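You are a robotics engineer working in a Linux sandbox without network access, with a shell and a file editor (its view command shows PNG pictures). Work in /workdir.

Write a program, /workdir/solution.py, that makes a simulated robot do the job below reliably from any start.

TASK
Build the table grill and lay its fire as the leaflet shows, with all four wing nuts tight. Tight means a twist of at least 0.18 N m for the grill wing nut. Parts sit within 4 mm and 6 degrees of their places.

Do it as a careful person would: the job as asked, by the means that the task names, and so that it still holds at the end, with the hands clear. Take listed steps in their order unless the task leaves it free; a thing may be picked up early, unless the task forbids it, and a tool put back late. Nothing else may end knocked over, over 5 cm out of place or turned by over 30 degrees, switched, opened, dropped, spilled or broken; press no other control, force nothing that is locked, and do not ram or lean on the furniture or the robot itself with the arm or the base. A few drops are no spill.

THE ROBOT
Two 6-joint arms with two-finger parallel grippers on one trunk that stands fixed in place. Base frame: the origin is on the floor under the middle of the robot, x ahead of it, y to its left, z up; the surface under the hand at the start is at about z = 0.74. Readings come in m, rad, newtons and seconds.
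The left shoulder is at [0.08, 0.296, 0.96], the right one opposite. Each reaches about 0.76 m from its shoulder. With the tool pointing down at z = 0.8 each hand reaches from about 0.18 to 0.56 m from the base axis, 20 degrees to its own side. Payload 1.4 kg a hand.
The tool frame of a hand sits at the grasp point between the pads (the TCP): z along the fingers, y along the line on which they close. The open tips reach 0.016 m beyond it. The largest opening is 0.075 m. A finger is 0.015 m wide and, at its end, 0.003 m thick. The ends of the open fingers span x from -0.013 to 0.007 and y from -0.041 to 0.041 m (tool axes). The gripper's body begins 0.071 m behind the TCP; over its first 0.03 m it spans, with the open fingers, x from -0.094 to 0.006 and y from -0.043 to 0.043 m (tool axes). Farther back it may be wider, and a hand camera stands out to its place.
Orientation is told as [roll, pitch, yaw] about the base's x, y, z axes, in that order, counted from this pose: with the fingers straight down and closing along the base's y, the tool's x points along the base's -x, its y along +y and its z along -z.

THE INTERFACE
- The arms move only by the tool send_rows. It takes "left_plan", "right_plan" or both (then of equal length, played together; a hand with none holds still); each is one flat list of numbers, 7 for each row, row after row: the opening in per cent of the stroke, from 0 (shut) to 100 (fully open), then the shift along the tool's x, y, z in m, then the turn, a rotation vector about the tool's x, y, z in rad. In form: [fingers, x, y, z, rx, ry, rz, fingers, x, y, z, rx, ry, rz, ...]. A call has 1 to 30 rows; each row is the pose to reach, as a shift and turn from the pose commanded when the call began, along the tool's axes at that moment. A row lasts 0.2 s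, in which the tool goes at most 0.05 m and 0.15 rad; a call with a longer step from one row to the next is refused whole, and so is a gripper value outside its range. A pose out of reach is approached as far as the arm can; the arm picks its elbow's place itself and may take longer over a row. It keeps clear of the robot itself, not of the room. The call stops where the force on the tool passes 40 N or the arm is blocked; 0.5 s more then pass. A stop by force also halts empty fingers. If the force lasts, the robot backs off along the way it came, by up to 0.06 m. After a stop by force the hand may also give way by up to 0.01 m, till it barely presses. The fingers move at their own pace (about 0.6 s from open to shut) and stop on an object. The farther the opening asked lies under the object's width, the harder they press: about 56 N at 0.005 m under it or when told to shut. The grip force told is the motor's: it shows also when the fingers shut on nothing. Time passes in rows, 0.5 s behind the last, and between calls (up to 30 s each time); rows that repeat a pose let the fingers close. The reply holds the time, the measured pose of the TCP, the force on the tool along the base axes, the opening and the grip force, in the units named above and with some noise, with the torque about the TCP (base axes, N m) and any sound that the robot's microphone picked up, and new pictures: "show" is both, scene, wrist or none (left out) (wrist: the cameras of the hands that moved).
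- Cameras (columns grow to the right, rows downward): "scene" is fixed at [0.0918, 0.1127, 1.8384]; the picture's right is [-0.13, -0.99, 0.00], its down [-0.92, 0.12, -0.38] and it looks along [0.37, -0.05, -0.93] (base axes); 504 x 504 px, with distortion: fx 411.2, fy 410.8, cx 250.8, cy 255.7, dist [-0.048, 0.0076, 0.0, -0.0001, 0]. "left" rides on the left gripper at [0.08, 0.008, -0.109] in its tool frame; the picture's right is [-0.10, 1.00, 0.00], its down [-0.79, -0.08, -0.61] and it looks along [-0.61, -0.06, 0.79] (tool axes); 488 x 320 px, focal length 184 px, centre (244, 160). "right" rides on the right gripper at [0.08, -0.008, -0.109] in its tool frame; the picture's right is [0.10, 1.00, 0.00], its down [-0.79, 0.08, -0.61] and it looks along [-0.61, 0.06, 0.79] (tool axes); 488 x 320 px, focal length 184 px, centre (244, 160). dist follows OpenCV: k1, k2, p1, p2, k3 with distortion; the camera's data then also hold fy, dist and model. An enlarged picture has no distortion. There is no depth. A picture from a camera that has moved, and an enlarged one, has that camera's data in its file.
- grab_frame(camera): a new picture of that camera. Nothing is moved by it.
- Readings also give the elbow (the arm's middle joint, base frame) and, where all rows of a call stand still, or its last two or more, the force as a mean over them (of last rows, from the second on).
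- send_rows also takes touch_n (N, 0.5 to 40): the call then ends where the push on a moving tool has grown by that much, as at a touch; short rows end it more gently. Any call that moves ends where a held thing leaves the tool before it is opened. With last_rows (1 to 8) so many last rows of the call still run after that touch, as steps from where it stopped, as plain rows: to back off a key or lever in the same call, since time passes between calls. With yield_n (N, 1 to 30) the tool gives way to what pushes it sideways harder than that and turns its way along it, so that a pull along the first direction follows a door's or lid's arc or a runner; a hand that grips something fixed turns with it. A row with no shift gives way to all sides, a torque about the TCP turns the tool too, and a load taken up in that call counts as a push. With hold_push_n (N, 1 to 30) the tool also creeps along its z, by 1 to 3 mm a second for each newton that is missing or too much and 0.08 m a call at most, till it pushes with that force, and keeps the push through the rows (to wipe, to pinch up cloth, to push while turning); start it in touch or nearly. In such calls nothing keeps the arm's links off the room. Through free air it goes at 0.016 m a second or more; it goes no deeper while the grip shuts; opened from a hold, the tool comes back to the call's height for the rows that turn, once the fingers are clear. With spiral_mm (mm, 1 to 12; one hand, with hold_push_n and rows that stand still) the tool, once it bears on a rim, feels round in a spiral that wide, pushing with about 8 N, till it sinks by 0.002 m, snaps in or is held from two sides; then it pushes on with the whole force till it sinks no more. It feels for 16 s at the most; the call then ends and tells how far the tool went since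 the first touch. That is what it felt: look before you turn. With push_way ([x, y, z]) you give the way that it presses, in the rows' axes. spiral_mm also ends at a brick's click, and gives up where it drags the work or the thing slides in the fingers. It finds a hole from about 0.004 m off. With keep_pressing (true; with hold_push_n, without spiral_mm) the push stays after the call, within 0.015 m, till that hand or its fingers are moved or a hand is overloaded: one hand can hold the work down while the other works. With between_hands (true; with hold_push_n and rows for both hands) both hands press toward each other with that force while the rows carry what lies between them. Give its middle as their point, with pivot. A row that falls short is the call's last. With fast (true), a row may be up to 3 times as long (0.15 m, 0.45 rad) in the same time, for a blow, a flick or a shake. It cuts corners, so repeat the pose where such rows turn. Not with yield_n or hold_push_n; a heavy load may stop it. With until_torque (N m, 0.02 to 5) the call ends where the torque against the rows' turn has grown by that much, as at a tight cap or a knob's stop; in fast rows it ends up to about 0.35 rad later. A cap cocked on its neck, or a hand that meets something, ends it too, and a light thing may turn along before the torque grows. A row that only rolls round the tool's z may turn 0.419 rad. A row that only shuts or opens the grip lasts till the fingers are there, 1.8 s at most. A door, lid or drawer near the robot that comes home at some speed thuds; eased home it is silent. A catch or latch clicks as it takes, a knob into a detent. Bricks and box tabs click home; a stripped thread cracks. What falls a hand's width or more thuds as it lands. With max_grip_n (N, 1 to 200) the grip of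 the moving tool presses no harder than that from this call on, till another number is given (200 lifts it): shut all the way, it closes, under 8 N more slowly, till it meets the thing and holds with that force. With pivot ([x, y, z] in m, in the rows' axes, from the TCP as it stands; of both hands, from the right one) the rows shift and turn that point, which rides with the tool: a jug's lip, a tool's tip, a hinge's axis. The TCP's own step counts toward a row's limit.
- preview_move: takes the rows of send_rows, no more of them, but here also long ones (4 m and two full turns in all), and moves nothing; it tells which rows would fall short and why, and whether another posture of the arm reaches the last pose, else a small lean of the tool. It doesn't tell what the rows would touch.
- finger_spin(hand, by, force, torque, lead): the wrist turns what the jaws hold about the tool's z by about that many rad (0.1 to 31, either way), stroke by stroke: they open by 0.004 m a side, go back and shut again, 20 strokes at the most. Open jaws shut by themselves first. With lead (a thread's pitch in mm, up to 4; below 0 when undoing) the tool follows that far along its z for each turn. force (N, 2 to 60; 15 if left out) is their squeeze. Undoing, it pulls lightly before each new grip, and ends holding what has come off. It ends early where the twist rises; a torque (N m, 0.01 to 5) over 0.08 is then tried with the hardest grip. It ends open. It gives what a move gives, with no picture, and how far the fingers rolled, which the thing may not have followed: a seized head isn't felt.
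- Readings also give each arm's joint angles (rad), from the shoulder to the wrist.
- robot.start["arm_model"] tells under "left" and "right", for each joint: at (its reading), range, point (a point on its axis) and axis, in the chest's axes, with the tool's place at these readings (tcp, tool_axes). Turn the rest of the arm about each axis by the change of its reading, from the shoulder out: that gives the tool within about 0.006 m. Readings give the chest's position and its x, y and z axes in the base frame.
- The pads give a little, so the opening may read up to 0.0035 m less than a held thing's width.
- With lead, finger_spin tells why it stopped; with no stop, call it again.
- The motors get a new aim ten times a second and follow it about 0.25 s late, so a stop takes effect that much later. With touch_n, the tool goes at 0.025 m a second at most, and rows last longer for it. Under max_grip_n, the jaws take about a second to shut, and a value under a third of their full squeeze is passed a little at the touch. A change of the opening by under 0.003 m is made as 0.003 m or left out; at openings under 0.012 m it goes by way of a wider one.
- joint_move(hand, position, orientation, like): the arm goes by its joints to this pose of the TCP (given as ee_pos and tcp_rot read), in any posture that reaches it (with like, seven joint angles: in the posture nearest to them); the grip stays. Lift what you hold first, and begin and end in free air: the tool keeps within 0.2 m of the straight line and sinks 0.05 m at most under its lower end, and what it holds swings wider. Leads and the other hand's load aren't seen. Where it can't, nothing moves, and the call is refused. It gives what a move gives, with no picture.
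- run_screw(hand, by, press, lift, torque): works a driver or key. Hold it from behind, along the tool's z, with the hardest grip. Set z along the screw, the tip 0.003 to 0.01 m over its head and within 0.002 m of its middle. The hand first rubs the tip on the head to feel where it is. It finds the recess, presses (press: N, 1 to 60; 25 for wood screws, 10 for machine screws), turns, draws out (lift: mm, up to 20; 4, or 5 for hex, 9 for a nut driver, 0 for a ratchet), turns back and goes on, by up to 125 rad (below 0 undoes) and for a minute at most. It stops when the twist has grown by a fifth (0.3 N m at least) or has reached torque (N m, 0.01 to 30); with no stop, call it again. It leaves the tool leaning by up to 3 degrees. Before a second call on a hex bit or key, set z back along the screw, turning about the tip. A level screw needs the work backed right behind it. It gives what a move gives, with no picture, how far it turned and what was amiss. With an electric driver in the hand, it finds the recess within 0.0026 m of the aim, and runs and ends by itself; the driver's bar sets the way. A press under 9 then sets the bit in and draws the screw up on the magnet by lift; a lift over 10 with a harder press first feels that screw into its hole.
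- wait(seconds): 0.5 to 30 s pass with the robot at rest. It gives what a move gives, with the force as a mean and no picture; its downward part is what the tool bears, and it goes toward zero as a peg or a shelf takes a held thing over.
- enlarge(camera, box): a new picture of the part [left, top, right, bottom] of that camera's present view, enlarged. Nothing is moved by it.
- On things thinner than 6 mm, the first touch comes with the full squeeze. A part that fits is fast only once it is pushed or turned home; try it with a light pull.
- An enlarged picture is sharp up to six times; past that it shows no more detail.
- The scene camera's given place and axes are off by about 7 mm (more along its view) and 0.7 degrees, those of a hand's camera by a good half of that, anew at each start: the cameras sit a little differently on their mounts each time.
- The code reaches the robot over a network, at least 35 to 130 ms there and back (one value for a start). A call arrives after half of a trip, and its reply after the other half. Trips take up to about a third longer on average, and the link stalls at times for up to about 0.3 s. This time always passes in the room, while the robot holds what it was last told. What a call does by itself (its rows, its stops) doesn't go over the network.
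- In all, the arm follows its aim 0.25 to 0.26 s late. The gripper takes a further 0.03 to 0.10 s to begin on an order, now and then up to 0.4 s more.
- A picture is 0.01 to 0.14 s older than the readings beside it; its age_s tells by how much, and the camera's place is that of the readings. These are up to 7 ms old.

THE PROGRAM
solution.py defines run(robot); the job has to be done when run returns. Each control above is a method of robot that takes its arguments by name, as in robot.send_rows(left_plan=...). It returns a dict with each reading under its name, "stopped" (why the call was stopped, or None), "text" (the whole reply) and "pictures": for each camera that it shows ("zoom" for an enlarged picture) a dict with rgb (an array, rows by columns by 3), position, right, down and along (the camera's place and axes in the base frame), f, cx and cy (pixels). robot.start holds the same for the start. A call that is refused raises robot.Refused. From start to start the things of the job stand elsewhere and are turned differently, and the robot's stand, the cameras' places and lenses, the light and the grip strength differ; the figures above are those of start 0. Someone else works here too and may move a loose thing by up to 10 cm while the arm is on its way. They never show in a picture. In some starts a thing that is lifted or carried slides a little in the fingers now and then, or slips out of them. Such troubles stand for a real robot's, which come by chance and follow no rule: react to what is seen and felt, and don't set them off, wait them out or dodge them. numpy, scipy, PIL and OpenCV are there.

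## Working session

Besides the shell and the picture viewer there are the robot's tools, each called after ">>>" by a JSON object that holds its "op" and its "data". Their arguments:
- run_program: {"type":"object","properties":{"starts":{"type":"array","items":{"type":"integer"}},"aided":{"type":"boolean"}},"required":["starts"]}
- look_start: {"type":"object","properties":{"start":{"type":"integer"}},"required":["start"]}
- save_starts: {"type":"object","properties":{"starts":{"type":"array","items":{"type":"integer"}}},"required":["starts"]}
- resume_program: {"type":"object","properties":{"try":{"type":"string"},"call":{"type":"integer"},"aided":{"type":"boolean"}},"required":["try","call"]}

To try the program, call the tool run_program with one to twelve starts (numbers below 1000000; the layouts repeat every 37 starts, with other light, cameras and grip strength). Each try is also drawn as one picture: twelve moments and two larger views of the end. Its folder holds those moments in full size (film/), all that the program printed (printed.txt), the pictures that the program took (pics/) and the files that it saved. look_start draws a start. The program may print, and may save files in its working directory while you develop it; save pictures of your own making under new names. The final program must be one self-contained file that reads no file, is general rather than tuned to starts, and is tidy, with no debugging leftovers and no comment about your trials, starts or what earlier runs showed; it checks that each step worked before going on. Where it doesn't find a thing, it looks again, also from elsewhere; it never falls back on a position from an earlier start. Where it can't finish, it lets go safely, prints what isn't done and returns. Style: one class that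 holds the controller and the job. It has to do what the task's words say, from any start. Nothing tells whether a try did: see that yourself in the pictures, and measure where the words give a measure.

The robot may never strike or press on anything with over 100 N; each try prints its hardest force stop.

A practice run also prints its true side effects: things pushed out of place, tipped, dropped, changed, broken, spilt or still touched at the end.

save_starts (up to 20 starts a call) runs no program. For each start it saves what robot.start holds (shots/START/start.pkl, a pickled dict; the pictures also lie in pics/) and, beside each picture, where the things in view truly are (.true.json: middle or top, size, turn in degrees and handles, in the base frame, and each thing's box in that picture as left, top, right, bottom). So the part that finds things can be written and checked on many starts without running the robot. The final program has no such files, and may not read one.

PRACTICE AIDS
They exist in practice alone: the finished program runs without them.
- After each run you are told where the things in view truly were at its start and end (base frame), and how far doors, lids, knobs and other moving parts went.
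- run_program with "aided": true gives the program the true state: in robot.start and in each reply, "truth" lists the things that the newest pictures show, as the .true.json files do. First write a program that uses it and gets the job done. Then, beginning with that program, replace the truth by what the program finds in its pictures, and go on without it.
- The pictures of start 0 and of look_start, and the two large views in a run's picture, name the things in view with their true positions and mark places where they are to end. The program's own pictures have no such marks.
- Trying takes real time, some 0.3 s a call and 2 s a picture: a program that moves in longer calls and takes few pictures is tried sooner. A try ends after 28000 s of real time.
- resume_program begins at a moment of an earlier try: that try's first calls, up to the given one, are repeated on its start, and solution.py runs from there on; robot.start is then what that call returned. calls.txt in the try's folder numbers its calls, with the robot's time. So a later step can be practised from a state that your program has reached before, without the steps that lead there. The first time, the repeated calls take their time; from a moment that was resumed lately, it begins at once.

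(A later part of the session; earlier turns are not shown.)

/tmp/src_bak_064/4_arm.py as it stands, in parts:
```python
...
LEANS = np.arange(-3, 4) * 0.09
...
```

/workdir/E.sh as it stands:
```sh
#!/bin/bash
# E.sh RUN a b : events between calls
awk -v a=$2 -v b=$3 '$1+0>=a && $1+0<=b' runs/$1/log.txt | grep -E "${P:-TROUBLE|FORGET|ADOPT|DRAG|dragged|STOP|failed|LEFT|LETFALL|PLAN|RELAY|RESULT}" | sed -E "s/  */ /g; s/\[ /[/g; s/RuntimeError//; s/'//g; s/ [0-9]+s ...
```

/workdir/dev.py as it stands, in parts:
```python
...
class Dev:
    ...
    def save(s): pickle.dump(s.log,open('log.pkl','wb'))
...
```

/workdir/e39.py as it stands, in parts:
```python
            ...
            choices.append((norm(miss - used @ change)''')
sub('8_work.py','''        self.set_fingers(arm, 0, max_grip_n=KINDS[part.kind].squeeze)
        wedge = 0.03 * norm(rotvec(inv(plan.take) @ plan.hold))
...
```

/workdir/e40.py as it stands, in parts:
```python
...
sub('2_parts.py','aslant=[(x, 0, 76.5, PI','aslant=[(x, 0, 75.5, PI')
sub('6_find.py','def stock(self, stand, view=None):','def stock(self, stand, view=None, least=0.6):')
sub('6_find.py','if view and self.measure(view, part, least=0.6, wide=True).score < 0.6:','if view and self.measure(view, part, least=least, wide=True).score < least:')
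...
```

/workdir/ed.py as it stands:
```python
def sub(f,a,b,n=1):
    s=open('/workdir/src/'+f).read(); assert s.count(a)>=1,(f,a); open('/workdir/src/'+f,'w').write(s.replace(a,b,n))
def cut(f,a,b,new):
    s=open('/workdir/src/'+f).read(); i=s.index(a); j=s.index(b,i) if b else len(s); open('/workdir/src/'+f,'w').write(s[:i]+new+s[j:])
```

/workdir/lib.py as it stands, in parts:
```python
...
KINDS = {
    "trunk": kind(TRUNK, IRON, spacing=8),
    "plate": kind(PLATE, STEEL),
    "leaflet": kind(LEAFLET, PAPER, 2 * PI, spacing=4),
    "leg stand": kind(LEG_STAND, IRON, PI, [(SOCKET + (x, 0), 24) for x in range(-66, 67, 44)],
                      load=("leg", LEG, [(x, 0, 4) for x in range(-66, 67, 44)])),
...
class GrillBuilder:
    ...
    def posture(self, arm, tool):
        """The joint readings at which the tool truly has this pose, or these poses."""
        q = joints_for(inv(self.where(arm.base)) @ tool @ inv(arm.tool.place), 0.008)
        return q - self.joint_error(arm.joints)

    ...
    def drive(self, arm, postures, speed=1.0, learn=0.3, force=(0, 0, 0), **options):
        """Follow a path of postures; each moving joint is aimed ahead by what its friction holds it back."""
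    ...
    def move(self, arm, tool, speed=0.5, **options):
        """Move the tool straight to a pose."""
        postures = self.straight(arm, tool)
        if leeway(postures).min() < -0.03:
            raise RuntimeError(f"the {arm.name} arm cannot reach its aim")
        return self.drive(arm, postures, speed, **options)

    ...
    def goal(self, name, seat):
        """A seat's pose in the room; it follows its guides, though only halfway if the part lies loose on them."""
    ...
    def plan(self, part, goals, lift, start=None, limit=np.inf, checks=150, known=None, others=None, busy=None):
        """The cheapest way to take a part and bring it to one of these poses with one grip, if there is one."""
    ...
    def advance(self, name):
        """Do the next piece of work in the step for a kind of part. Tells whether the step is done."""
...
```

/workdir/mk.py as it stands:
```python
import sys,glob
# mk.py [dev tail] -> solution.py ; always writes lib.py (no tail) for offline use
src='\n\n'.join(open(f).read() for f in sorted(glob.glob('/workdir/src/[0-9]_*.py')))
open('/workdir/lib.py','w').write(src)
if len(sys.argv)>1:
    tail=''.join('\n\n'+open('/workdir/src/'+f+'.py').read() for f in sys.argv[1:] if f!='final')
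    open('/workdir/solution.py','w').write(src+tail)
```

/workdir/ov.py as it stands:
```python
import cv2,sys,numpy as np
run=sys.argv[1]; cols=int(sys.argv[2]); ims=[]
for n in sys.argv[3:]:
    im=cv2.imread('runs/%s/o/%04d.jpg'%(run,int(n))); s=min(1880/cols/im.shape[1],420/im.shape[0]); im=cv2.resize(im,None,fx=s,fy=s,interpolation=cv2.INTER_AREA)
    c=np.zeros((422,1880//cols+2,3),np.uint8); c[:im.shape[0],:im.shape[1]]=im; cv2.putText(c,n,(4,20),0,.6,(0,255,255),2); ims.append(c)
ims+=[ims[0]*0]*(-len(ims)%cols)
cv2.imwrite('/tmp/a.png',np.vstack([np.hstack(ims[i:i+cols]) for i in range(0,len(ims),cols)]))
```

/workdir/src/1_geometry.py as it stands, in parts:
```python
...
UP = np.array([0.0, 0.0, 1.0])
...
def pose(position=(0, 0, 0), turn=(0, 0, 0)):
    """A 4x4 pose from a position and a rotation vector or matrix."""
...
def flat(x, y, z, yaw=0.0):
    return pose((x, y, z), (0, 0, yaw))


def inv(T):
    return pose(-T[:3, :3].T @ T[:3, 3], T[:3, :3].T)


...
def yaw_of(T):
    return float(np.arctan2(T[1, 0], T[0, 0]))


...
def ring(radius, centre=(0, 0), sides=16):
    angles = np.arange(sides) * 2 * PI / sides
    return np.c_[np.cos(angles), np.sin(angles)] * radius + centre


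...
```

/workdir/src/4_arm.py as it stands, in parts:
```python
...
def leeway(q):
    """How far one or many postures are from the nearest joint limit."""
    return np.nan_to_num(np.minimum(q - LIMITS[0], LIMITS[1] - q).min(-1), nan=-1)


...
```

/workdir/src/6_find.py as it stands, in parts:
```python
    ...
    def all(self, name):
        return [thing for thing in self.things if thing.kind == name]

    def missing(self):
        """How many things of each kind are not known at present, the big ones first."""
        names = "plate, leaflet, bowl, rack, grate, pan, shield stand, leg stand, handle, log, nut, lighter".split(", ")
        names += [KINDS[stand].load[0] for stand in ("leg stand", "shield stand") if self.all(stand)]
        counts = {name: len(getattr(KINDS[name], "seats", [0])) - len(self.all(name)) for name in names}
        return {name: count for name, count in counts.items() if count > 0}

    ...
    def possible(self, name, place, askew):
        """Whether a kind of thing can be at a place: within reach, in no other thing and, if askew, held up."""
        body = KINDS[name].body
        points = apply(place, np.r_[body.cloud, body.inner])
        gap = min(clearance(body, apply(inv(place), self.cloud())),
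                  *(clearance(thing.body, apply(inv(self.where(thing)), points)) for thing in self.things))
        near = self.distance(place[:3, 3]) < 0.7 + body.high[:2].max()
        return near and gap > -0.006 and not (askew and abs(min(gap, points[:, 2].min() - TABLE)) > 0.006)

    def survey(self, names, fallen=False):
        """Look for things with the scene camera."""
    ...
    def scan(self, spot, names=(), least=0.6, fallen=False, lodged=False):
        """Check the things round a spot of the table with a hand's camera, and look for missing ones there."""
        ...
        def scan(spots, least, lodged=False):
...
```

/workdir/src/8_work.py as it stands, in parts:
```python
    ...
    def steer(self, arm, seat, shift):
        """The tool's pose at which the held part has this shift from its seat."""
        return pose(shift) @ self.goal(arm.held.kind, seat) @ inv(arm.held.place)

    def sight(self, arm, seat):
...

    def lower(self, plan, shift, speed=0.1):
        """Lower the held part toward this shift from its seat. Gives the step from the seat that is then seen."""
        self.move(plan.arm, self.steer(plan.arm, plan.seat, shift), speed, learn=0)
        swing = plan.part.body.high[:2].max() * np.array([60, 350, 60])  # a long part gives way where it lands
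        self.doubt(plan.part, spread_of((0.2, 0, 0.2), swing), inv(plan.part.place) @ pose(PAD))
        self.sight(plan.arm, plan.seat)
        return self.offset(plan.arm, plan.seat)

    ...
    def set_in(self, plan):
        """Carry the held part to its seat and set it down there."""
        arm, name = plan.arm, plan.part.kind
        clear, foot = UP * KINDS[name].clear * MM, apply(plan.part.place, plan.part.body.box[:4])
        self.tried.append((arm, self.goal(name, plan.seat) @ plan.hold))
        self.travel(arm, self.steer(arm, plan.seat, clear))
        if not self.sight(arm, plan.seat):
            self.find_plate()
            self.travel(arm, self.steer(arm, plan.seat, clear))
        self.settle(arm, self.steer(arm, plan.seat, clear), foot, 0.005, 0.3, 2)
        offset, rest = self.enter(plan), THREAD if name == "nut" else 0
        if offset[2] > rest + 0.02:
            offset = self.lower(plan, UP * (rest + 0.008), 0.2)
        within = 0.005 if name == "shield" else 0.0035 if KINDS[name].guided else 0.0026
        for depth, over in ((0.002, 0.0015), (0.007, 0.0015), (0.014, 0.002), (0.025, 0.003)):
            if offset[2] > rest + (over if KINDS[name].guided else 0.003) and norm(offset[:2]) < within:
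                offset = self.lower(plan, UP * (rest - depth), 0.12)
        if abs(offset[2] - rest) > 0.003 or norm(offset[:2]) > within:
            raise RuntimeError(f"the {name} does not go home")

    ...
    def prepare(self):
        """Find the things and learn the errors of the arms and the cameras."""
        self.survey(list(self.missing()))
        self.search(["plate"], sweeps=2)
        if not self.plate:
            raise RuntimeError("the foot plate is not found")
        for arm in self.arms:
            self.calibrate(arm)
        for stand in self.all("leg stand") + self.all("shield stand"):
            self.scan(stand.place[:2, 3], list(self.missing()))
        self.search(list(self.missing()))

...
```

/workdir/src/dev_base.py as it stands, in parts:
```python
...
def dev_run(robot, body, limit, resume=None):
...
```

```bash
cd /workdir && cat src/4_arm.py | sed -n 1,120p
```

```text
# ---------------------------------------------------------------- arm and hand

# Joint angles count from the posture with the upper arm upright and the fingers down.
AXES = np.eye(3)[[2, 1, 1, 1, 0, 2]]
LINKS = np.array([(20, 0, 41), (0, 0, 264), (245, 0, 60), (0, 0, -74), (0, 0, 0), (-44, 0, -166.3)]) * MM
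LIMITS = np.array([(-2.58, -1.53, -1.05, -3.1, -1.53, -2.06), (2.58, 2.06, 1.48, -0.035, 1.53, 2.06)])
REACH = 0.5111  # from the shoulder to the wrist, with the elbow at its limit
DOWN = pose(turn=(0, PI, 0))
FRICTION = np.array([5, 14, 10, 9, 11, 7.5]) * MM  # rad by which a moving joint trails its aim
LANDING = 0.0025  # rad by which that varies
STIFFNESS = np.array([80, 80, 80, 10, 10, 10])  # N m for each rad
# What the joint readings miss (rad): offset, sag for each N m, a slowly changing rest, and rattle.
JOINT_ERRORS = np.array([[30] * 6, [5, 5, 5, 20, 20, 20], [4.5] * 6, [0.8] * 6]) * MM
STROKE = 0.075
HOVER = 0.045
HOOK = 0.008  # how far behind and below an edge the fingers' ends go to draw a part along
PAD = np.array([1.2, 0, 11]) * MM  # the point between the pads that grips, in the tool's frame
JAWS = PAD + np.array([(0, 20, 0), (0, -20, 0), (0, 0, -20)]) * MM
ALONG_PADS = np.array([1, 0, 1, 0, 1, 0])  # the parts of a step that lie in the plane of the pads

# Sections of a finger: z, back and front x, inner and outer distance from the pad's face.
SECTIONS = [[(x, y, z) for x in (back, 7) for y in (inner, outer)] for z, back, inner, outer in (
    (16, -4, 0, 2.8), (-10.8, -25.7, 0, 7.7), (-45, -56.6, 3, 21), (-71, -94, 3, 28))]
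FINGER = [np.vstack(SECTIONS[:2]), np.vstack(SECTIONS[1:]), block((-92, -50), (3, 21), (-71, -44))]
FINGER_ENDS, FINGER_ROOTS = [np.vstack(mirrored([np.array(section)], 1)) * MM for section in SECTIONS[:2]]
FINGERS = [shape([solid * (1, side, 1) for solid in FINGER], spacing=3) for side in (1, -1)]
PALM = shape([block((-94, 8), 44, (-135, -71)), block((-85, -3), 40, (-210, -135)),
              block((8, 104), 24, (-135, -94))], spacing=20)
HOUSING = shape([block((-94, 8), 44, (-135, -71))], spacing=20)
LIMB = shape([block((-50, 310), 42, 50)], spacing=50)


def finger_tip(side):
    """The end of a finger, of which only the outline is looked for."""
    body = shape([np.vstack(SECTIONS[i:i + 2]) * (1, side, 1) for i in (0, 1)], spacing=1)
    height = body.points[:, 2]
    keep = (height > -0.036) & ((abs(body.tangent[:, 2]) > 0.3) | (height > 0.0155))
    for field in ("points", "tangent", "first", "second", "soft", "span"):
        setattr(body, field, getattr(body, field)[keep])
    body.soft[:] = True
    return body


FINGER_TIPS = [finger_tip(1), finger_tip(-1)]


def finger_places(width):
    return [flat(0, side * width / 2, 0) for side in (1, -1)]


def hand_cloud(width):
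    """Points on a hand, in its tool's frame."""
    return np.vstack([PALM.cloud, *(apply(place, body.cloud) for body, place in zip(FINGERS, finger_places(width)))])


def chain(q):
    """The tool's pose and the joints' points and axes, from the arm's foot."""
    T, points, axes = np.eye(4), [], []
    for angle, axis, link in zip(q, AXES, LINKS):
        points.append(T[:3, 3])
        axes.append(T[:3, :3] @ axis)
        T = T @ pose(turn=axis * angle) @ pose(link)
    return T @ DOWN, np.array(points), np.array(axes)


def joints_for(T, slack=0.0):
    """Joint angles for one or many tool poses given from the arm's foot; not numbers beyond the reach and slack."""
    R = T[..., :3, :3] @ DOWN[:3, :3]
    x, y, z = np.moveaxis(T[..., :3, 3] - R @ LINKS[5], -1, 0)
    swing = np.arctan2(y, x)
    cos, sin = np.cos(swing)[..., None], np.sin(swing)[..., None]
    ahead, aside = cos * R[..., 0, :] + sin * R[..., 1, :], cos * R[..., 1, :] - sin * R[..., 0, :]
    pitch = np.arctan2(ahead[..., 2], R[..., 2, 2])
    out = np.hypot(x, y) - LINKS[0, 0] - LINKS[3, 2] * np.sin(pitch)
    up = z - LINKS[0, 2] - LINKS[3, 2] * np.cos(pitch)
    upper, fore = norm(LINKS[1:3])
    with np.errstate(invalid="ignore"):
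        reach = np.hypot(out, up)
        reach = np.where((REACH < reach) & (reach < REACH + slack), REACH, reach)
        bend = np.arccos((reach ** 2 - upper ** 2 - fore ** 2) / (2 * upper * fore))
    shoulder = np.arctan2(out, up) - np.arctan2(fore * np.sin(bend), upper + fore * np.cos(bend))
    elbow = bend - np.arctan2(LINKS[2, 0], LINKS[2, 2])
    return np.stack([swing, shoulder, elbow, pitch - shoulder - elbow, -np.arcsin(aside[..., 2].clip(-1, 1)),
                     np.arctan2(aside[..., 0], aside[..., 1])], -1)


def leeway(q):
    """How far one or many postures are from the nearest joint limit."""
    return np.nan_to_num(np.minimum(q - LIMITS[0], LIMITS[1] - q).min(-1), nan=-1)


def bearing(q, force):
    """By how much the joints are aimed beyond a posture for the fingers to exert a force."""
    tool, points, axes = chain(q)
    return np.cross(axes, apply(tool, PAD) - points) @ force / STIFFNESS


def error_weights(q):
    """How much each of the joint errors counts in a posture; sag goes by the torque of the arm's weight."""
    tool, points, axes = chain(q)
    masses = [(1.2, points[1:3].mean(0)), (1.0, points[2:4].mean(0)), (0.4, points[4]), (0.35, points[5]),
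              (0.7, apply(tool, (-0.03, 0, -0.09)))]
    weights = np.ones((4, 6))
    for j in range(6):
        moment = sum(mass * (centre - points[j]) for mass, centre in masses[max(j - 1, 0):])
        weights[1, j] = 9.8 * np.cross(UP, moment) @ axes[j]
    return weights


def tool_pose(position, yaw=0.0, tilt=0.0):
    """A tool pointing down, turned by the yaw, with the fingers tilted away from its camera's side."""
    return flat(*position, yaw) @ pose(turn=(0, -tilt, 0)) @ DOWN


def above(tool, height):
    """One or many tool poses higher up; close to the trunk, the way up leads away from it."""
    higher = raised(tool, height)
    higher[..., 0, 3] += 0.35 * min(height, HOVER) * (tool[..., 0, 3] < 0.2)
    return higher
```

```bash
cd /workdir && sed -n '/def goal/,/def strain/p' src/7_plan.py | head -50; P="see|sitting" N=30 W=150 ./E.sh 067_start77 1949 1959; echo; P="see|sitting|RESULT|PLAN" N=30 W=150 ./E.sh 067_start85 1536 1545;  P="RESULT|PLAN" N=30 W=150 ./E.sh 067_start85 1300 1700
```

```text
    def goal(self, name, seat):
        """A seat's pose in the room; it follows its guides, though only halfway if the part lies loose on them."""
        guides, shift = self.guides(name, seat), np.eye(4)
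        if name in ("bowl", "handle", "nut"):
            due, found = [np.array([apply(getattr(leg, field), STUD_TIP) for leg in guides]) * (1, 1, 0)
                          for field in ("seat", "place")]
            arms = due - due.mean(0)
            yaw = np.cross(arms, found - found.mean(0))[:, 2].sum() / max((arms ** 2).sum(), 1e-9)
            shift = flat(*found.mean(0), yaw) @ pose(-due.mean(0))
        elif guides:
            shift = step(unstep(guides[0].place @ inv(guides[0].seat)) * (1 if KINDS[name].guided else 0.5))
        return self.where(self.plate) @ shift @ seat

    def strain(self, arm, tools, lift):
1949 see plate 10 0.65 1523 [-1.3 -1.2 1.1 0.1 -0.6 -2.8] m1.6
1949 see lighter 33 0.88 45 [0.7 -0.4 1.4 1.9 3. 0.2] m1.2
1949 sitting [(lighter, 0.88, True)]
1954 see plate 10 0.64 2484 [-1.5 -1.3 -0.9 -0.5 2.8 -1.9] m1.5
1954 see log 25 0.75 124 [-1.5 -0. 1.7 4.1 -2.4 4.7] m2.8
1954 see log 26 0.77 109 [-1.3 0. -0.2 0.5 -1.9 -0.2] m1.9
1954 see log 27 0.72 111 [-0.8 1.3 0. 3.3 -5.5 4. ] m0.9
1954 see lighter 32 0.75 46 [0.4 -1.9 1.2 8.2 7.5 -3.1] m0.5
1954 see lighter 33 0.69 53 [1.1 0.1 0.5 -0.5 -0.1 1.4] m0.6
1954 sitting [(log, 0.75, True), (log, 0.77, True), (log, 0.72, False), (lighter, 0.75, True), (lighter, 0.69, True)]
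1958 see plate 10 0.73 2265 [0.6 0.5 -0. 1.3 -4.5 -3.5] m0.8
1958 see log 27 0.76 90 [-0.1 0.2 0.1 -0.2 -0.3 0.8] m0.4
1958 sitting [(log, 0.76, False)]

1540 see plate 10 0.64 2507 [3.2 0.3 0.4 4.4 -6.5 -2.4] m1.5
1540 see log 25 0.71 115 [0.7 0.6 -0.5 1.4 0.1 5.6] m1.3
1540 see log 26 0.71 125 [2.8 0.5 -0.6 -0.2 5.3 0.4] m4.2
1540 see log 27 0.73 107 [-0.2 -0. 0.2 0.9 0.4 0.8] m0.3
1540 see lighter 32 0.69 49 [-0.1 0.5 0.9 -3.6 -1. -0.2] m0.8
1540 see lighter 33 0.74 49 [-0. -0.2 0. -2.3 -1.2 0.1] m0.3
1540 sitting [(log, 0.71, True), (log, 0.71, False), (log, 0.73, True), (lighter, 0.69, True), (lighter, 0.74, True)]
1544 see plate 10 0.71 2169 [-0.9 1.2 0.8 2.1 -1.2 4.3] m1.0
1544 see log 26 0.73 97 [0.5 0.2 -0.1 -0.6 1.5 -0.9] m1.1
1544 sitting [(log, 0.73, False)]
1302 RESULT [-0.8 0.4 -0.8 -3.2 -0.6 -8.9] 
1302 PLAN log 26 right cost 1.7 seat [-52 0.] pad [0. 0. 15] tilt 15 L 0.00 from [442 -528]
1339 RESULT [1.2 -0.5 0.9 1.5 -1. -13] 
1339 PLAN log 25 right cost 0.1 seat [0. 0.] pad [0. 0. 15] tilt 8 L 0.00 from [324 -460]
1393 RESULT [1.1 -1.2 1. 2.3 1. 0.4] 
1393 PLAN log 27 right cost 6.6 seat table pad [0. 0. 15] tilt 38 L 0.00 from [648 -453]
1414 PLAN log 27 right cost 0.0 seat [52 0.] pad [0. 0. 15] tilt 0 L 0.00 from [279 -59]
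1451 RESULT [0.1 0.9 0.4 -0.9 1.7 -7.3] 
1451 PLAN lighter 32 left cost 0.2 seat [-26 0.] pad [0. 0. 24] tilt 7 L 0.00 from [267 72]
1500 RESULT [-0.4 -0.4 0.6 0.8 2.1 -1.4] 
1500 PLAN lighter 33 right cost 0.4 seat [26 0.] pad [0. 0. 24] tilt 0 L 0.00 from [567 -285]
1535 RESULT [0.4 -1.1 0.5 2.4 -0.5 6.9] 
1546 PLAN log 26 left cost 0.0 seat [-52 0.] pad [0. 0. 15] tilt 0 L 0.00 from [406 29]
1584 RESULT [1.5 1.2 0.7 0.8 -1.8 -4.6] 
1589 PLAN rack 13 right cost 0.0 seat [0. 0.] pad [-68 0. 18] tilt -0 L 0.00 from [373 -263]
1623 RESULT [0.4 -0.7 -0.3 2.3 -2.3 -3.6] 
1623 PLAN shield 17 right cost 1.3 seat [0. 52] pad [0. 0. 62] tilt -15 L 0.00 from [543 -101]
```

```bash
cd /workdir && P="failed|PLAN|lower|RESULT|held" N=34 W=150 ./E.sh 067_start77 380 640; echo;  P="failed|PLAN|lower|RESULT|held" N=80 W=150 ./E.sh 067_start90 0 700 | grep -A22 -B8 -m1 failed
```

```text
398 lower [-0.1 2.3 10] -> [1.9 1.9 18 -2.2 -5.7 -4.8] F5 
415 lower [-1. 2.1 9.9] -> [0.5 1.4 18 -1.2 -3.8 2.6] F4 
433 lower [-1.7 1.9 9.9] -> [0.3 0. 13 -5.5 -10 0.9] F1 
438 lower [-0. -0. -2.] -> [0.4 -0.4 11 -5.3 -8.1 3.6] F6 
443 lower [-0. -0. -7.] -> [0.5 -0.4 10 -4.7 -6.2 5.3] F7 
448 lower [-0. -0. -14] -> [0.5 -0.6 9.5 -6.7 -4.1 11] F10 
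453 lower [-0. -0. -25] -> [0.6 -0.7 9. -6.3 -4.5 12] F16 
453 set_in failed (the leg does not go home)
480 lower [0. 0. 7.6] -> [1.8 -0.7 18 -1.9 -9.1 -3.5] F6 
498 lower [-1. 1.5 9.7] -> [0.4 -0.4 12 -3.4 -4.3 -2.5] F2 
503 lower [-0. -0. -2.] -> [0.4 -0.5 10 -3.2 -3.4 5.1] F5 
508 lower [-0. -0. -7.] -> [0.5 -0.6 10 -4.3 -3. 5.8] F6 
513 lower [-0. -0. -14] -> [0.5 -0.8 8.8 -3.1 -2.1 10] F10 
518 lower [-0. -0. -25] -> [0.6 -1. 8.3 -4.5 -2.5 11] F15 
518 set_in failed (the leg does not go home)
545 lower [0. 0. 7.6] -> [0.4 -0.6 11 -0.8 -0.9 -3.2] F1 
550 lower [-0. -0. -2.] -> [0.5 -0.8 9.6 -0.7 -0.4 4.4] F6 
555 lower [-0. -0. -7.] -> [0.6 -0.8 8.5 -3.1 0.4 9.3] F8 
560 lower [-0. -0. -14] -> [0.5 -1. 8.2 -2.6 -0.2 9. ] F10 
565 lower [-0. -0. -25] -> [0.6 -1.3 7.6 -5.3 -1.4 10] F17 
565 set_in failed (the leg does not go home)
573 PLAN leg 22 left cost 0.0 seat [-100 -55] pad [0. 0. 44] tilt 0 L 0.00 from [359 438]
584 held [0.3 -0. -0.5 -2.8 -1. 0.7] w15.1
607 lower [0. 0. 7.6] -> [1.1 -0.1 11 -6. -8. -1.3] F1 
612 lower [-0. -0. -2.] -> [0.9 -0.3 0.1 -4.6 -9.8 0.9] F1 
619 RESULT [0.5 -0.2 -0.3 2.2 -3.3 -0.6] 
625 PLAN bowl 12 left cost 0.0 seat [0. 0.] pad [0. -48 28] tilt -0 L 0.00 from [557 410]

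125 RESULT [1.4 0.1 -0.1 -4.7 1. -3.6] 
125 PLAN leg 19 left cost 2.5 seat [100 55] pad [0. 0. 44] tilt 22 L 0.00 from [587 228]
142 held [-2.8 0. -1.2 -2. 11 9.4] w15.2
169 lower [0. 0. 7.6] -> [-0.6 -0.3 12 0.9 7.7 -2.6] F1 
174 lower [-0. -0. -2.] -> [-0.4 -0.2 12 14 -3.5 -3.1] F6 
179 lower [-0. -0. -7.] -> [-0.3 -0.3 11 12 -3.4 -8.2] F6 
184 lower [-0. -0. -14] -> [-0.2 -0.4 10 13 -4.9 -15] F10 
189 lower [-0. -0. -25] -> [-0.2 -0.5 10 14 -6.8 -19] F14 
189 set_in failed (the leg does not go home)
216 lower [0. 0. 7.6] -> [0.9 -0.4 15 -2.9 -0.6 5.6] F3 
234 lower [1.6 0.2 5.9] -> [2.9 -0.3 15 -1. -4.9 -1.1] F4 
251 lower [1.1 0.5 5.9] -> [6.3 -3.9 17 -14 -16 3.1] F2 
270 lower [-2.6 2.6 7.3] -> [0. -0.2 12 -12 -9.1 4.4] F1 
275 lower [-0. -0. -2.] -> [0. -0.5 11 2.7 -8. -11] F4 
280 lower [-0. -0. -7.] -> [0.3 -0.3 10 1.6 -6.3 -11] F6 
285 lower [-0. -0. -14] -> [0.2 -0.4 10 2.5 -7. -13] F8 
290 lower [-0. -0. -25] -> [0.1 -0.5 10 3.3 -8.2 -16] F13 
290 set_in failed (the leg does not go home)
317 lower [0. 0. 7.6] -> [4.7 -3.6 17 -6.8 -12 -3.2] F2 
337 lower [-2.5 2.1 7.4] -> [-0.2 -0.1 12 -6.1 -7.2 -0.6] F0 
342 lower [-0. -0. -2.] -> [-0.2 -0.1 11 -3.7 -3.5 -1.6] F4 
347 lower [-0. -0. -7.] -> [-0.4 -0.3 11 -1.5 -5.6 -3.4] F6 
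352 lower [-0. -0. -14] -> [-0.3 -0.3 11 -0.8 -5.3 -6.6] F8 
357 lower [-0. -0. -25] -> [-0.2 -0.5 10 1.3 -7.4 -13] F12 
357 set_in failed (the leg does not go home)
365 PLAN leg 19 left cost 0.0 seat table pad [0. 0. 44] tilt 0 L 0.00 from [485 461]
382 PLAN leg 20 left cost 2.1 seat table pad [0. 0. 44] tilt 22 L 0.00 from [587 184]
398 held [-1.3 -0.1 -0.7 6.4 8.6 3.7] w15.1
405 PLAN leg 20 right cost 0.7 seat [100 55] pad [0. 0. 44] tilt 15 L 0.00 from [321 18]
416 held [0.3 -0. -0.4 4.3 -17 -8.3] w15.2
442 lower [0. 0. 7.6] -> [1.1 -0.4 11 -1.7 -7.1 2.7] F1 
```

```bash
cd /workdir && awk '$1>=163 && $1<=191' runs/067_start90/calls.log | cut -c1-110; echo; awk '$1>=540 && $1<=567' runs/067_start77/calls.log | cut -c1-110; python3 ov.py 067_start90 2 169 189 && cp /tmp/a.png /tmp/b.png && python3 ov.py 067_start77 2 545 565 && python3 -c "
from PIL import Image
a=Image.open('/tmp/a.png');b=Image.open('/tmp/b.png');c=Image.new('RGB',(max(a.width,b.width),a.height+b.height));c.paste(b,(0,0));c.paste(a,(0,b.height));c.thumbnail((1500,1500));c.save('/tmp/c.png');print(c.size)"
```

```text
163 166.8 send_rows {'left_plan': 1} None [-3.1, 2.9, -2.1] [-0.03, -0.08, 0.02] 0.0151 55.9 ["left joints all
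164 168.0 send_rows {'left_plan': 2} None [-5.0, 4.3, -1.3] [-0.07, -0.01, -0.07] 0.0151 56.4 ["left joints al
165 169.8 send_rows {'left_plan': 6} None [1.4, -0.3, 1.1] [0.03, 0.11, 0.02] 0.0151 55.8 ["left joints allow 
170 171.7 send_rows {'left_plan': 5} None [1.4, -1.8, 5.7] [0.01, 0.07, -0.08] 0.0151 56.6 ["left joints allow
175 173.8 send_rows {'left_plan': 6} None [-2.0, 1.0, 6.5] [0.01, -0.07, -0.01] 0.0151 55.6 ["left joints allo
180 176.2 send_rows {'left_plan': 7} None [-0.3, -1.8, 10.1] [0.12, 0.04, -0.13] 0.0151 56.0 ["left joints all
185 178.9 send_rows {'left_plan': 9} None [-1.7, -0.6, 13.8] [0.06, 0.23, -0.04] 0.0151 56.4 ["left joints all
190 180.9 send_rows {'left_plan': 5} None [-1.0, 1.4, -3.0] [-0.07, -0.07, -0.01] 0.0151 55.9 ["left joints al
191 181.7 send_rows {'left_plan': 1} None [5.4, -6.0, -0.3] [0.05, -0.07, -0.01] 0.0151 56.3 ["left joints all

540 434.7 send_rows {'left_plan': 1} None [5.4, -2.4, -0.7] [-0.01, 0.09, -0.05] 0.0151 55.6 ["left joints all
541 436.6 send_rows {'left_plan': 6} None [-0.1, 0.3, 0.9] [0.01, -0.05, 0.05] 0.0151 55.0 ["left joints allow
546 439.0 send_rows {'left_plan': 5} None [-0.4, 1.1, 5.5] [0.07, 0.03, 0.0] 0.0151 55.2 ["left joints allow a
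551 441.6 send_rows {'left_plan': 5} None [0.6, -0.6, 7.6] [0.18, 0.15, 0.12] 0.0151 55.0 ["left joints allow 
556 444.4 send_rows {'left_plan': 7} None [-2.3, 2.9, 9.7] [0.39, -0.01, 0.02] 0.0151 55.0 ["left joints allow
561 447.6 send_rows {'left_plan': 9} None [1.5, -0.6, 17.0] [0.59, 0.11, -0.03] 0.0151 55.3 ["left joints allo
566 449.9 send_rows {'left_plan': 4} None [0.0, -0.2, -3.1] [-0.06, -0.05, 0.0] 0.0151 55.1 ["left joints allo
567 455.4 send_rows {'left_plan': 21} None [-0.4, -0.6, 2.6] [-0.04, 0.05, -0.01] 0.0151 55.1 ["left joints al
(1500, 672)
```

View /tmp/c.png

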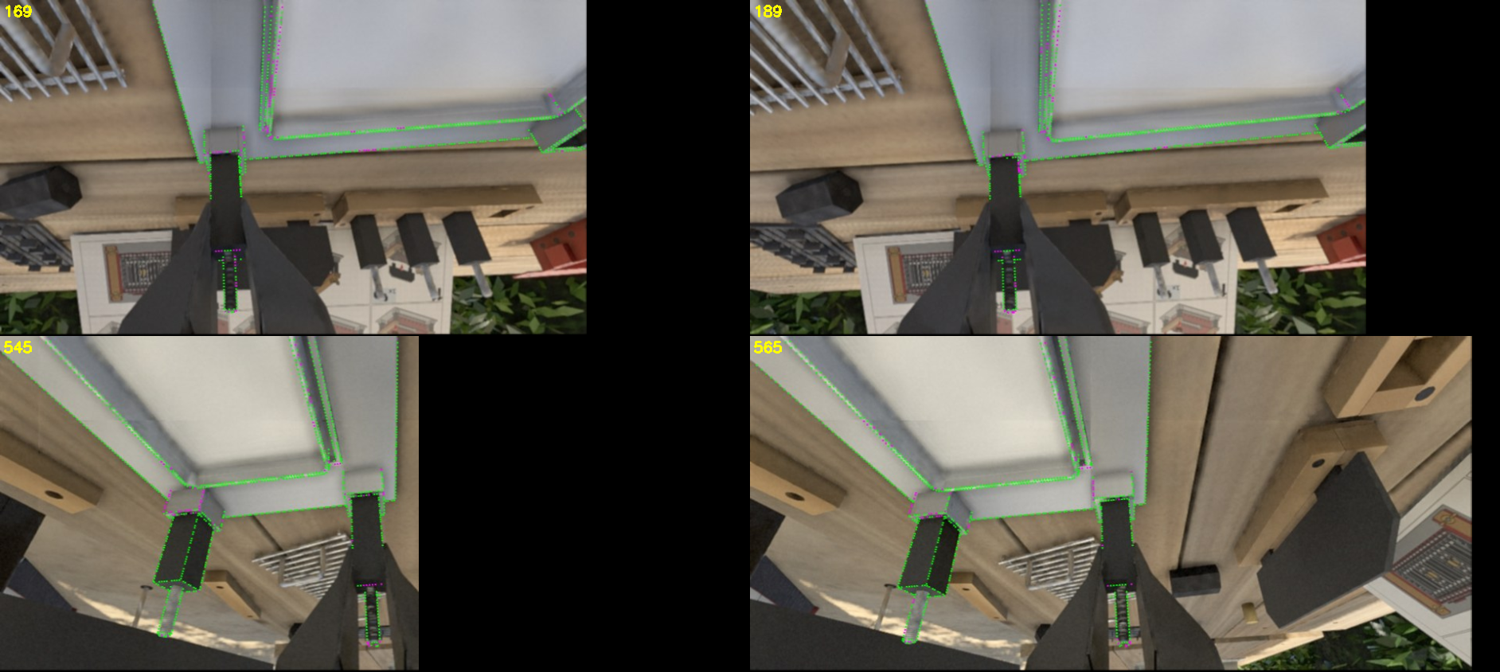

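```bash
cd /workdir && cat > e41.py <<'EOF'
from ed import *
sub('6_find.py','''        """Whether a kind of thing can be at a place: within reach, in no other thing and, if askew, held up."""
        body = KINDS[name].body
''','''        """Whether a kind of thing can be at a place: within reach, in no other thing and, if askew, held up.

        The leaflet stands ahead of the robot and faces it.
        """
        if name == "leaflet" and max(abs(yaw_of(place)), abs(np.arctan2(*place[1::-1, 3]))) > 0.7:
            return False
        body = KINDS[name].body
''')
sub('8_work.py','''        for stand in self.all("leg stand") + self.all("shield stand"):
            self.scan(stand.place[:2, 3], list(self.missing()))
''','''        if self.missing():
            self.survey(list(self.missing()))
        for stand in self.all("leg stand") + self.all("shield stand"):
            self.scan(stand.place[:2, 3], list(self.missing()))
''')
sub('8_work.py','''        """The tool's pose at which the held part has this shift from its seat."""
        return pose(shift) @ self.goal(arm.held.kind, seat) @ inv(arm.held.place)
''','''        """The tool's pose at which the held part has this shift from its seat; at the end of the reach it may lean."""
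        tools = pose(shift) @ self.goal(arm.held.kind, seat) @ LEANS @ inv(arm.held.place)
        return tools[np.argmax(leeway(self.posture(arm, tools)) > 0)]
''')
sub('4_arm.py','''ALONG_PADS = np''','''LEANS = np.array([pose(turn=(lean * x, lean * y, 0)) for lean in np.arange(0, 0.12, 0.01) for x, y in ring(1, sides=8)])
ALONG_PADS = np''')
sub('8_work.py','''    def lower(self, plan, shift, speed=0.1):
        """Lower the held part toward this shift from its seat. Gives the step from the seat that is then seen."""
        self.move(plan.arm, self.steer(plan.arm, plan.seat, shift), speed, learn=0)
''','''    def lower(self, plan, shift, speed=0.1, stir=0.0):
        """Lower the held part toward this shift from its seat. Gives the step from the seat that is then seen.

        Stirring it round under that push frees a part that sticks.
        """
        tool = self.steer(plan.arm, plan.seat, shift)
        self.move(plan.arm, tool, speed, learn=0)
        if stir:
            tools = [flat(*spot, 0) @ tool for spot in (*ring(stir, sides=8), (0, 0))]
            self.drive(plan.arm, self.posture(plan.arm, np.array(tools)), 0.05, learn=0)
''')
sub('8_work.py','''                offset = self.lower(plan, UP * (rest - depth), 0.12)
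''','''                offset = self.lower(plan, UP * (rest - depth), 0.12, 0.002 * (name == "leg" and depth > 0.005))
''')
EOF
python3 e41.py; grep -n "^def ring" -A6 src/1_geometry.py; grep -n "^def paced" -A22 src/4_arm.py; grep CHECKPOINT runs/067_start90/log.txt | head -4;  grep CHECKPOINT runs/067_start77/log.txt | head -9; grep CHECKPOINT runs/067_start95/log.txt | head -9; grep "failed" runs/067_start95/log.txt; grep -E "CHECKPOINT|failed" runs/067_start101/log.txt | tail -16 | cut -c1-80; grep -h prepared runs/067*/log.txt
```

```text
101:def ring(radius, centre=(0, 0), sides=16):
102-    angles = np.arange(sides) * 2 * PI / sides
103-    return np.c_[np.cos(angles), np.sin(angles)] * radius + centre
104-
105-
106-def mirrored(solids, *axes):
107-    for axis in axes:
188:def paced(postures, speed):
189-    """A posture for each row along a path, slow at its start, round its corners and at its end."""
190-    postures = fine(postures)
191-    lengths = row_lengths(postures, 0.04 * speed, 0.125 * speed) + 1e-9
192-    moves = np.flatnonzero(lengths * speed > 0.05)
193-    ways = np.diff(postures, axis=0)[moves]
194-    lengths[moves[1:]] += 0.75 * norm(np.diff(ways / norm(ways)[:, None], axis=0)) ** 2
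195-    count = int(lengths.sum() + 2.5) if lengths.sum() > 0.33 else 1
196-    rows = np.arange(count)
197-    shares = np.cumsum(np.minimum(1, np.minimum((rows + 1) / 2, (count - rows) / 3)))
198-    return resampled(postures, lengths, shares / shares[-1] * lengths.sum())
199-
200-
201-def hand_clearance(tool, width, cloud, load=None, far=0.02):
202-    """How far the hand, with its load (body, pose in the tool), stays from the cloud and the table.
203-
204-    The robot keeps its fingers off its own trunk as if they were wide open.
205-    """
206-    cloud = cloud[norm(cloud - tool[:3, 3]) < 0.25]
207-    points = apply(inv(tool), cloud)
208-    trunk = (cloud[:, 0] < 0.167) & (cloud[:, 2] > 0.775)
209-    folded = np.c_[points[:, 0], abs(points[:, 1]) - np.where(trunk, STROKE, width) / 2, points[:, 2]]
210-    corners = [*(np.vstack(FINGERS[i].solids) + (0, side * width / 2, 0) for i, side in enumerate((1, -1))),
78 98s == CHECKPOINT prepared {} real 155 cpu 21
125 133s == CHECKPOINT piece pan real 203 cpu 23
125 133s == CHECKPOINT DONE pan real 203 cpu 23
365 265s == CHECKPOINT recovered real 454 cpu 35
80 106s == CHECKPOINT prepared {} real 133 cpu 20
139 149s == CHECKPOINT piece pan real 199 cpu 23
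139 149s == CHECKPOINT DONE pan real 199 cpu 23
161 182s == CHECKPOINT piece leg real 242 cpu 37
195 215s == CHECKPOINT piece leg real 284 cpu 39
243 258s == CHECKPOINT piece leg real 336 cpu 41
297 298s == CHECKPOINT piece leg real 396 cpu 43
573 462s == CHECKPOINT recovered real 682 cpu 51
619 495s == CHECKPOINT piece leg real 722 cpu 53
72 93s == CHECKPOINT prepared {} real 159 cpu 21
118 125s == CHECKPOINT piece pan real 208 cpu 23
118 125s == CHECKPOINT DONE pan real 208 cpu 23
162 158s == CHECKPOINT piece leg real 260 cpu 26
203 192s == CHECKPOINT piece leg real 311 cpu 28
406 309s == CHECKPOINT recovered real 537 cpu 36
497 359s == CHECKPOINT piece leg real 620 cpu 38
608 419s == CHECKPOINT piece leg real 715 cpu 43
608 419s == CHECKPOINT DONE leg real 715 cpu 43
270 231s   set_in failed RuntimeError('the leg does not go home')
340 270s   set_in failed RuntimeError('the leg does not go home')
398 297s   set_in failed RuntimeError('the leg does not go home')
1723 1938s   set_in failed RuntimeError('the right arm cannot reach its aim')
1724 1941s   set_in failed RuntimeError('the right arm cannot reach its aim')
1725 1942s   set_in failed RuntimeError('the right arm cannot reach its aim')
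1726 1944s   set_in failed RuntimeError('the right arm cannot reach its aim')
1727 1945s   set_in failed RuntimeError('the right arm cannot reach its aim')
1728 1947s   set_in failed RuntimeError('the right arm cannot reach its aim')
1729 1948s   set_in failed RuntimeError('the right arm cannot reach its aim')
1730 1950s   set_in failed RuntimeError('the right arm cannot reach its aim')
1731 1951s   set_in failed RuntimeError('the right arm cannot reach its aim')
1732 1953s   set_in failed RuntimeError('the right arm cannot reach its aim')
1741 1965s == CHECKPOINT recovered real 2939 cpu 184
1755 2007s == CHECKPOINT recovered real 2999 cpu 208
1763 2042s == CHECKPOINT recovered real 3060 cpu 245
1841 2132s == CHECKPOINT piece shield real 3231 cpu 260
1841 2132s == CHECKPOINT DONE shield real 3231 cpu 260
1842 2139s == CHECKPOINT end real 3238 cpu 261
79 105s == CHECKPOINT prepared {} real 154 cpu 22
75 91s == CHECKPOINT prepared {} real 138 cpu 21
80 106s == CHECKPOINT prepared {} real 133 cpu 20
88 106s == CHECKPOINT prepared {} real 159 cpu 24
85 134s == CHECKPOINT prepared {} real 186 cpu 29
124 160s == CHECKPOINT prepared {} real 214 cpu 24
73 100s == CHECKPOINT prepared {} real 163 cpu 22
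72 99s == CHECKPOINT prepared {} real 167 cpu 23
76 103s == CHECKPOINT prepared {} real 159 cpu 21
78 98s == CHECKPOINT prepared {} real 155 cpu 21
69 89s == CHECKPOINT prepared {} real 154 cpu 21
72 93s == CHECKPOINT prepared {} real 159 cpu 21
```

```bash
cd /workdir && cat > src/dev_x17.py <<'EOF'
def body(d):
    d.nt=0; d.most=0
    d.advance('leg')
def run(robot): dev_run(robot,body,420)
EOF
python3 mk.py dev_base dev_show dev_x17 && python3 -c "import solution" && cat ld.py | head -30; grep -E "CHECKPOINT|held|PLAN" runs/067_start101/log.txt | tail -16 | cut -c1-150
```

```text
import sys,pickle; sys.path.insert(0,'/workdir')
import importlib, numpy as np, subprocess
subprocess.run(['python3','/workdir/mk.py'],capture_output=True)
import lib
from lib import *
np.set_printoptions(precision=1,suppress=True,linewidth=200)
def load(run,n):
    st,n,start=pickle.load(open(f'/workdir/runs/{run}/ck/{n}.pkl','rb'))
    g=GrillBuilder.__new__(GrillBuilder); g.__dict__.update(st); g.robot=Bag(start=start)
    for f in g.frames:
        if hasattr(f,'kind'): f.body=KINDS[f.kind].body
    return g
import json,functools
@functools.cache
def zooms(run):
    import os
    p=sorted(int(f.split('_')[0]) for f in os.listdir(f'/workdir/runs/{run}/pics') if f.endswith('zoom.json'))
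    return dict(zip((int(l.split()[0]) for l in open(f'/workdir/runs/{run}/calls.txt') if 'enlarge' in l),p))
def tile(run,n):
    b=f'/workdir/runs/{run}/pics/%03d_zoom'%zooms(run)[n]; t=json.load(open(b+'.json')); t['rgb']=cv2.imread(b+'.png')[...,::-1]; return t
def view_at(g,run,n,arm):
    import os
    ts=[tile(run,n)]
    while n-1 in zooms(run) and not os.path.exists(f'/workdir/runs/{run}/o/%04d.jpg'%(n-1)) and len(ts)<12: n-=1; ts.insert(0,tile(run,n))
    v=lib.view_of(ts); v.camera=arm.camera if arm else g.scene
    if arm: g.note_posture(arm,v.told@inv(arm.mount))
    return v
def overlay(view,fits,path):
    im=(255*(np.clip(view.rgb,0,255)/255.)**.7).astype(np.uint8)[...,::-1].copy()
    for f in fits:
1643 1856s   held [-0.2 -0.   0.4 -4.6 12.5 -3.9] w47.7
1662 1877s == CHECKPOINT piece rack real 2795 cpu 178
1662 1877s == CHECKPOINT DONE rack real 2795 cpu 178
1662 1877s PLAN shield 17 right cost 3.7 seat [ 0. 52.] pad [ 0.  0. 62.] tilt -22 yaws -90 -93 23 23 lean 0.00 from [ 582. -111.]
1669 1889s == CHECKPOINT recovered real 2804 cpu 179
1669 1889s PLAN shield 17 right cost 8.3 seat [ 0. 52.] pad [ 0.   0.  75.5] tilt 22 yaws 93 87 23 23 lean 0.23 from [ 583.7 -110.7]
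1694 1915s   held [ -0.8   0.1  -0.7 -12.3 -14.   -4.2] w2.1
1741 1965s == CHECKPOINT recovered real 2939 cpu 184
1741 1965s PLAN shield 17 left cost 2.5 seat table pad [-20.   0.  62.] tilt 15 yaws -90 -90 23 23 lean 0.00 from [344.7   3.8]
1755 2007s == CHECKPOINT recovered real 2999 cpu 208
1763 2042s == CHECKPOINT recovered real 3060 cpu 245
1763 2042s PLAN shield 38 right cost 2.1 seat table pad [ 0.3 -5.  49. ] tilt -0 yaws 90 90 66 66 lean 0.00 from [346.9   3.8]
1781 2071s   held [-0.3 -0.6  0.3 15.9 -1.   1.8] w55.0
1841 2132s == CHECKPOINT piece shield real 3231 cpu 260
1841 2132s == CHECKPOINT DONE shield real 3231 cpu 260
1842 2139s == CHECKPOINT end real 3238 cpu 261
```

>>> {"op": "resume_program", "data": {"try": "067_start90", "call": 125}}

```text
start 90: the program ran to its end; ended at 179 s after 62 calls; force stops 0; side effects: none; picture: runs/068_start90/film.png
truly, at the start (base frame, m): grill foot plate middle [0.431, 0.071, 0.752], turned -86.0 degrees; ash pan middle [0.385, 0.446, 0.748], turned -112.0 degrees; grill leg middle [0.585, 0.231, 0.789], turned -90.0 degrees; grill leg middle [0.585, 0.187, 0.789], turned -90.0 degrees; grill leg middle [0.585, 0.143, 0.789], turned -90.0 degrees; grill leg middle [0.585, 0.099, 0.789], turned -90.0 degrees; fire bowl middle [0.637, 0.445, 0.762], turned -167.0 degrees; grill handle middle [0.295, 0.27, 0.747], turned 171.0 degrees; grill handle middle [0.281, -0.014, 0.747], turned 12.0 degrees; charcoal grate middle [0.674, -0.275, 0.747], turned -11.0 degrees; charcoal log middle [0.534, -0.164, 0.754], turned 18.0 degrees; charcoal log middle [0.647, -0.379, 0.754], turned -158.0 degrees; charcoal log middle [0.485, -0.363, 0.754], turned -168.0 degrees; wood-wool firelighter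 middle [0.387, -0.287, 0.755], turned -124.0 degrees; wood-wool firelighter middle [0.282, -0.222, 0.755], turned -43.0 degrees; cooking rack middle [0.412, -0.154, 0.759], turned 96.0 degrees
truly, at the end (base frame, m): grill foot plate middle [0.431, 0.071, 0.752], turned -86.0 degrees; ash pan middle [0.431, 0.07, 0.754], turned 94.0 degrees; grill leg middle [0.493, -0.025, 0.791], turned -86.0 degrees; grill leg middle [0.585, 0.187, 0.789], turned -90.0 degrees; grill leg middle [0.585, 0.143, 0.789], turned -90.0 degrees; grill leg middle [0.585, 0.099, 0.789], turned -90.0 degrees; fire bowl middle [0.637, 0.445, 0.762], turned -167.0 degrees; grill handle middle [0.295, 0.27, 0.747], turned 171.0 degrees; grill handle middle [0.281, -0.014, 0.747], turned 12.0 degrees; charcoal grate middle [0.674, -0.275, 0.747], turned -11.0 degrees; charcoal log middle [0.534, -0.164, 0.754], turned 18.0 degrees; charcoal log middle [0.647, -0.379, 0.754], turned -158.0 degrees; charcoal log middle [0.485, -0.363, 0.754], turned -168.0 degrees; wood-wool firelighter middle [0.387, -0.287, 0.755], turned -124.0 degrees; wood-wool firelighter middle [0.282, -0.222, 0.755], turned -43.0 degrees; cooking rack middle [0.412, -0.154, 0.759], turned 96.0 degrees
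/workdir/runs/067_start90/ck/125.pkl
```

```bash
cd /workdir && P="failed|PLAN|lower|RESULT|held" N=34 W=150 ./E.sh 068_start90 0 999
```

```text
125 PLAN leg 19 left cost 2.5 seat [100 55] pad [0. 0. 44] tilt 22 L 0.00 from [587 228]
143 held [-1.3 -0.1 -0. 8.1 -0.1 3.1] w15.1
169 lower [0. 0. 7.6] -> [1. -0.6 11 1.5 -1.9 0.8] F1 
174 lower [-0. -0. -2.] -> [0.8 -0.2 1.9 -1.2 -2.9 -0. ] F2 
180 lower [-0. -0. -7.] -> [1.1 -0.2 -0.4 -1.8 -5.2 -1.8] F0 
187 RESULT [0.2 0.9 -0.2 -0.1 0. -0.7] 
```

>>> {"op": "resume_program", "data": {"try": "067_start77", "call": 297}}

```text
start 77: the program ran to its end; ended at 353 s after 80 calls; force stops 0; side effects: none; picture: runs/069_start77/film.png
truly, at the start (base frame, m): grill foot plate middle [0.364, 0.094, 0.752], turned -93.0 degrees; ash pan middle [0.343, 0.347, 0.748], turned -96.0 degrees; grill leg middle [0.535, 0.181, 0.789], turned -90.0 degrees; grill leg middle [0.535, 0.137, 0.789], turned -90.0 degrees; grill leg middle [0.535, 0.093, 0.789], turned -90.0 degrees; grill leg middle [0.535, 0.049, 0.789], turned -90.0 degrees; fire bowl middle [0.553, 0.405, 0.762], turned -38.0 degrees; grill handle middle [0.227, 0.08, 0.747], turned 8.0 degrees; grill handle middle [0.228, -0.177, 0.747], turned -13.0 degrees; charcoal grate middle [0.372, -0.442, 0.747], turned 172.0 degrees; charcoal log middle [0.483, -0.161, 0.754], turned -85.0 degrees; charcoal log middle [0.241, -0.353, 0.754], turned 155.0 degrees; charcoal log middle [0.512, -0.412, 0.754], turned -158.0 degrees; wood-wool firelighter middle [0.588, -0.313, 0.755], turned 151.0 degrees; wood-wool firelighter middle [0.249, -0.061, 0.755], turned 86.0 degrees; cooking rack middle [0.362, -0.151, 0.759], turned 104.0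 degrees
truly, at the end (base frame, m): grill foot plate middle [0.364, 0.094, 0.752], turned -93.0 degrees; ash pan middle [0.363, 0.095, 0.754], turned 87.0 degrees; grill leg middle [0.314, 0.197, 0.791], turned -2.0 degrees; grill leg middle [0.423, 0.192, 0.791], turned -93.0 degrees; grill leg middle [0.305, -0.003, 0.791], turned 177.0 degrees; grill leg middle [0.414, -0.008, 0.791], turned 177.0 degrees; fire bowl middle [0.553, 0.405, 0.762], turned -38.0 degrees; grill handle middle [0.227, 0.08, 0.747], turned 8.0 degrees; grill handle middle [0.228, -0.177, 0.747], turned -13.0 degrees; charcoal grate middle [0.372, -0.442, 0.747], turned 172.0 degrees; charcoal log middle [0.483, -0.161, 0.754], turned -85.0 degrees; charcoal log middle [0.241, -0.353, 0.754], turned 155.0 degrees; charcoal log middle [0.512, -0.412, 0.754], turned -158.0 degrees; wood-wool firelighter middle [0.588, -0.313, 0.755], turned 151.0 degrees; wood-wool firelighter middle [0.249, -0.061, 0.755], turned 86.0 degrees; cooking rack middle [0.362, -0.151, 0.759], turned 104.0 degrees
/workdir/runs/067_start77/ck/297.pkl
```

```bash
cd /workdir && P="failed|PLAN|lower|RESULT|held" N=34 W=150 ./E.sh 069_start77 0 999
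```

```text
297 PLAN leg 22 left cost 1.8 seat [-100 -55] pad [0. 0. 44] tilt 22 L 0.00 from [540 52]
317 held [-3.7 -0. -1.7 -7.6 -25 0.9] w15.1
343 lower [0. 0. 7.6] -> [0.7 -0.3 17 4.4 -6.6 -4.9] F5 
365 lower [-0.4 0.1 7.6] -> [0.3 -1.4 10 -1.8 -4.2 -2.5] F1 
370 lower [-0. -0. -2.] -> [0.1 -1.3 -0.2 -3.3 -2.8 -2.1] F1 
377 RESULT [-0.2 0.9 -0.3 2. -1.3 -0.9] 
```

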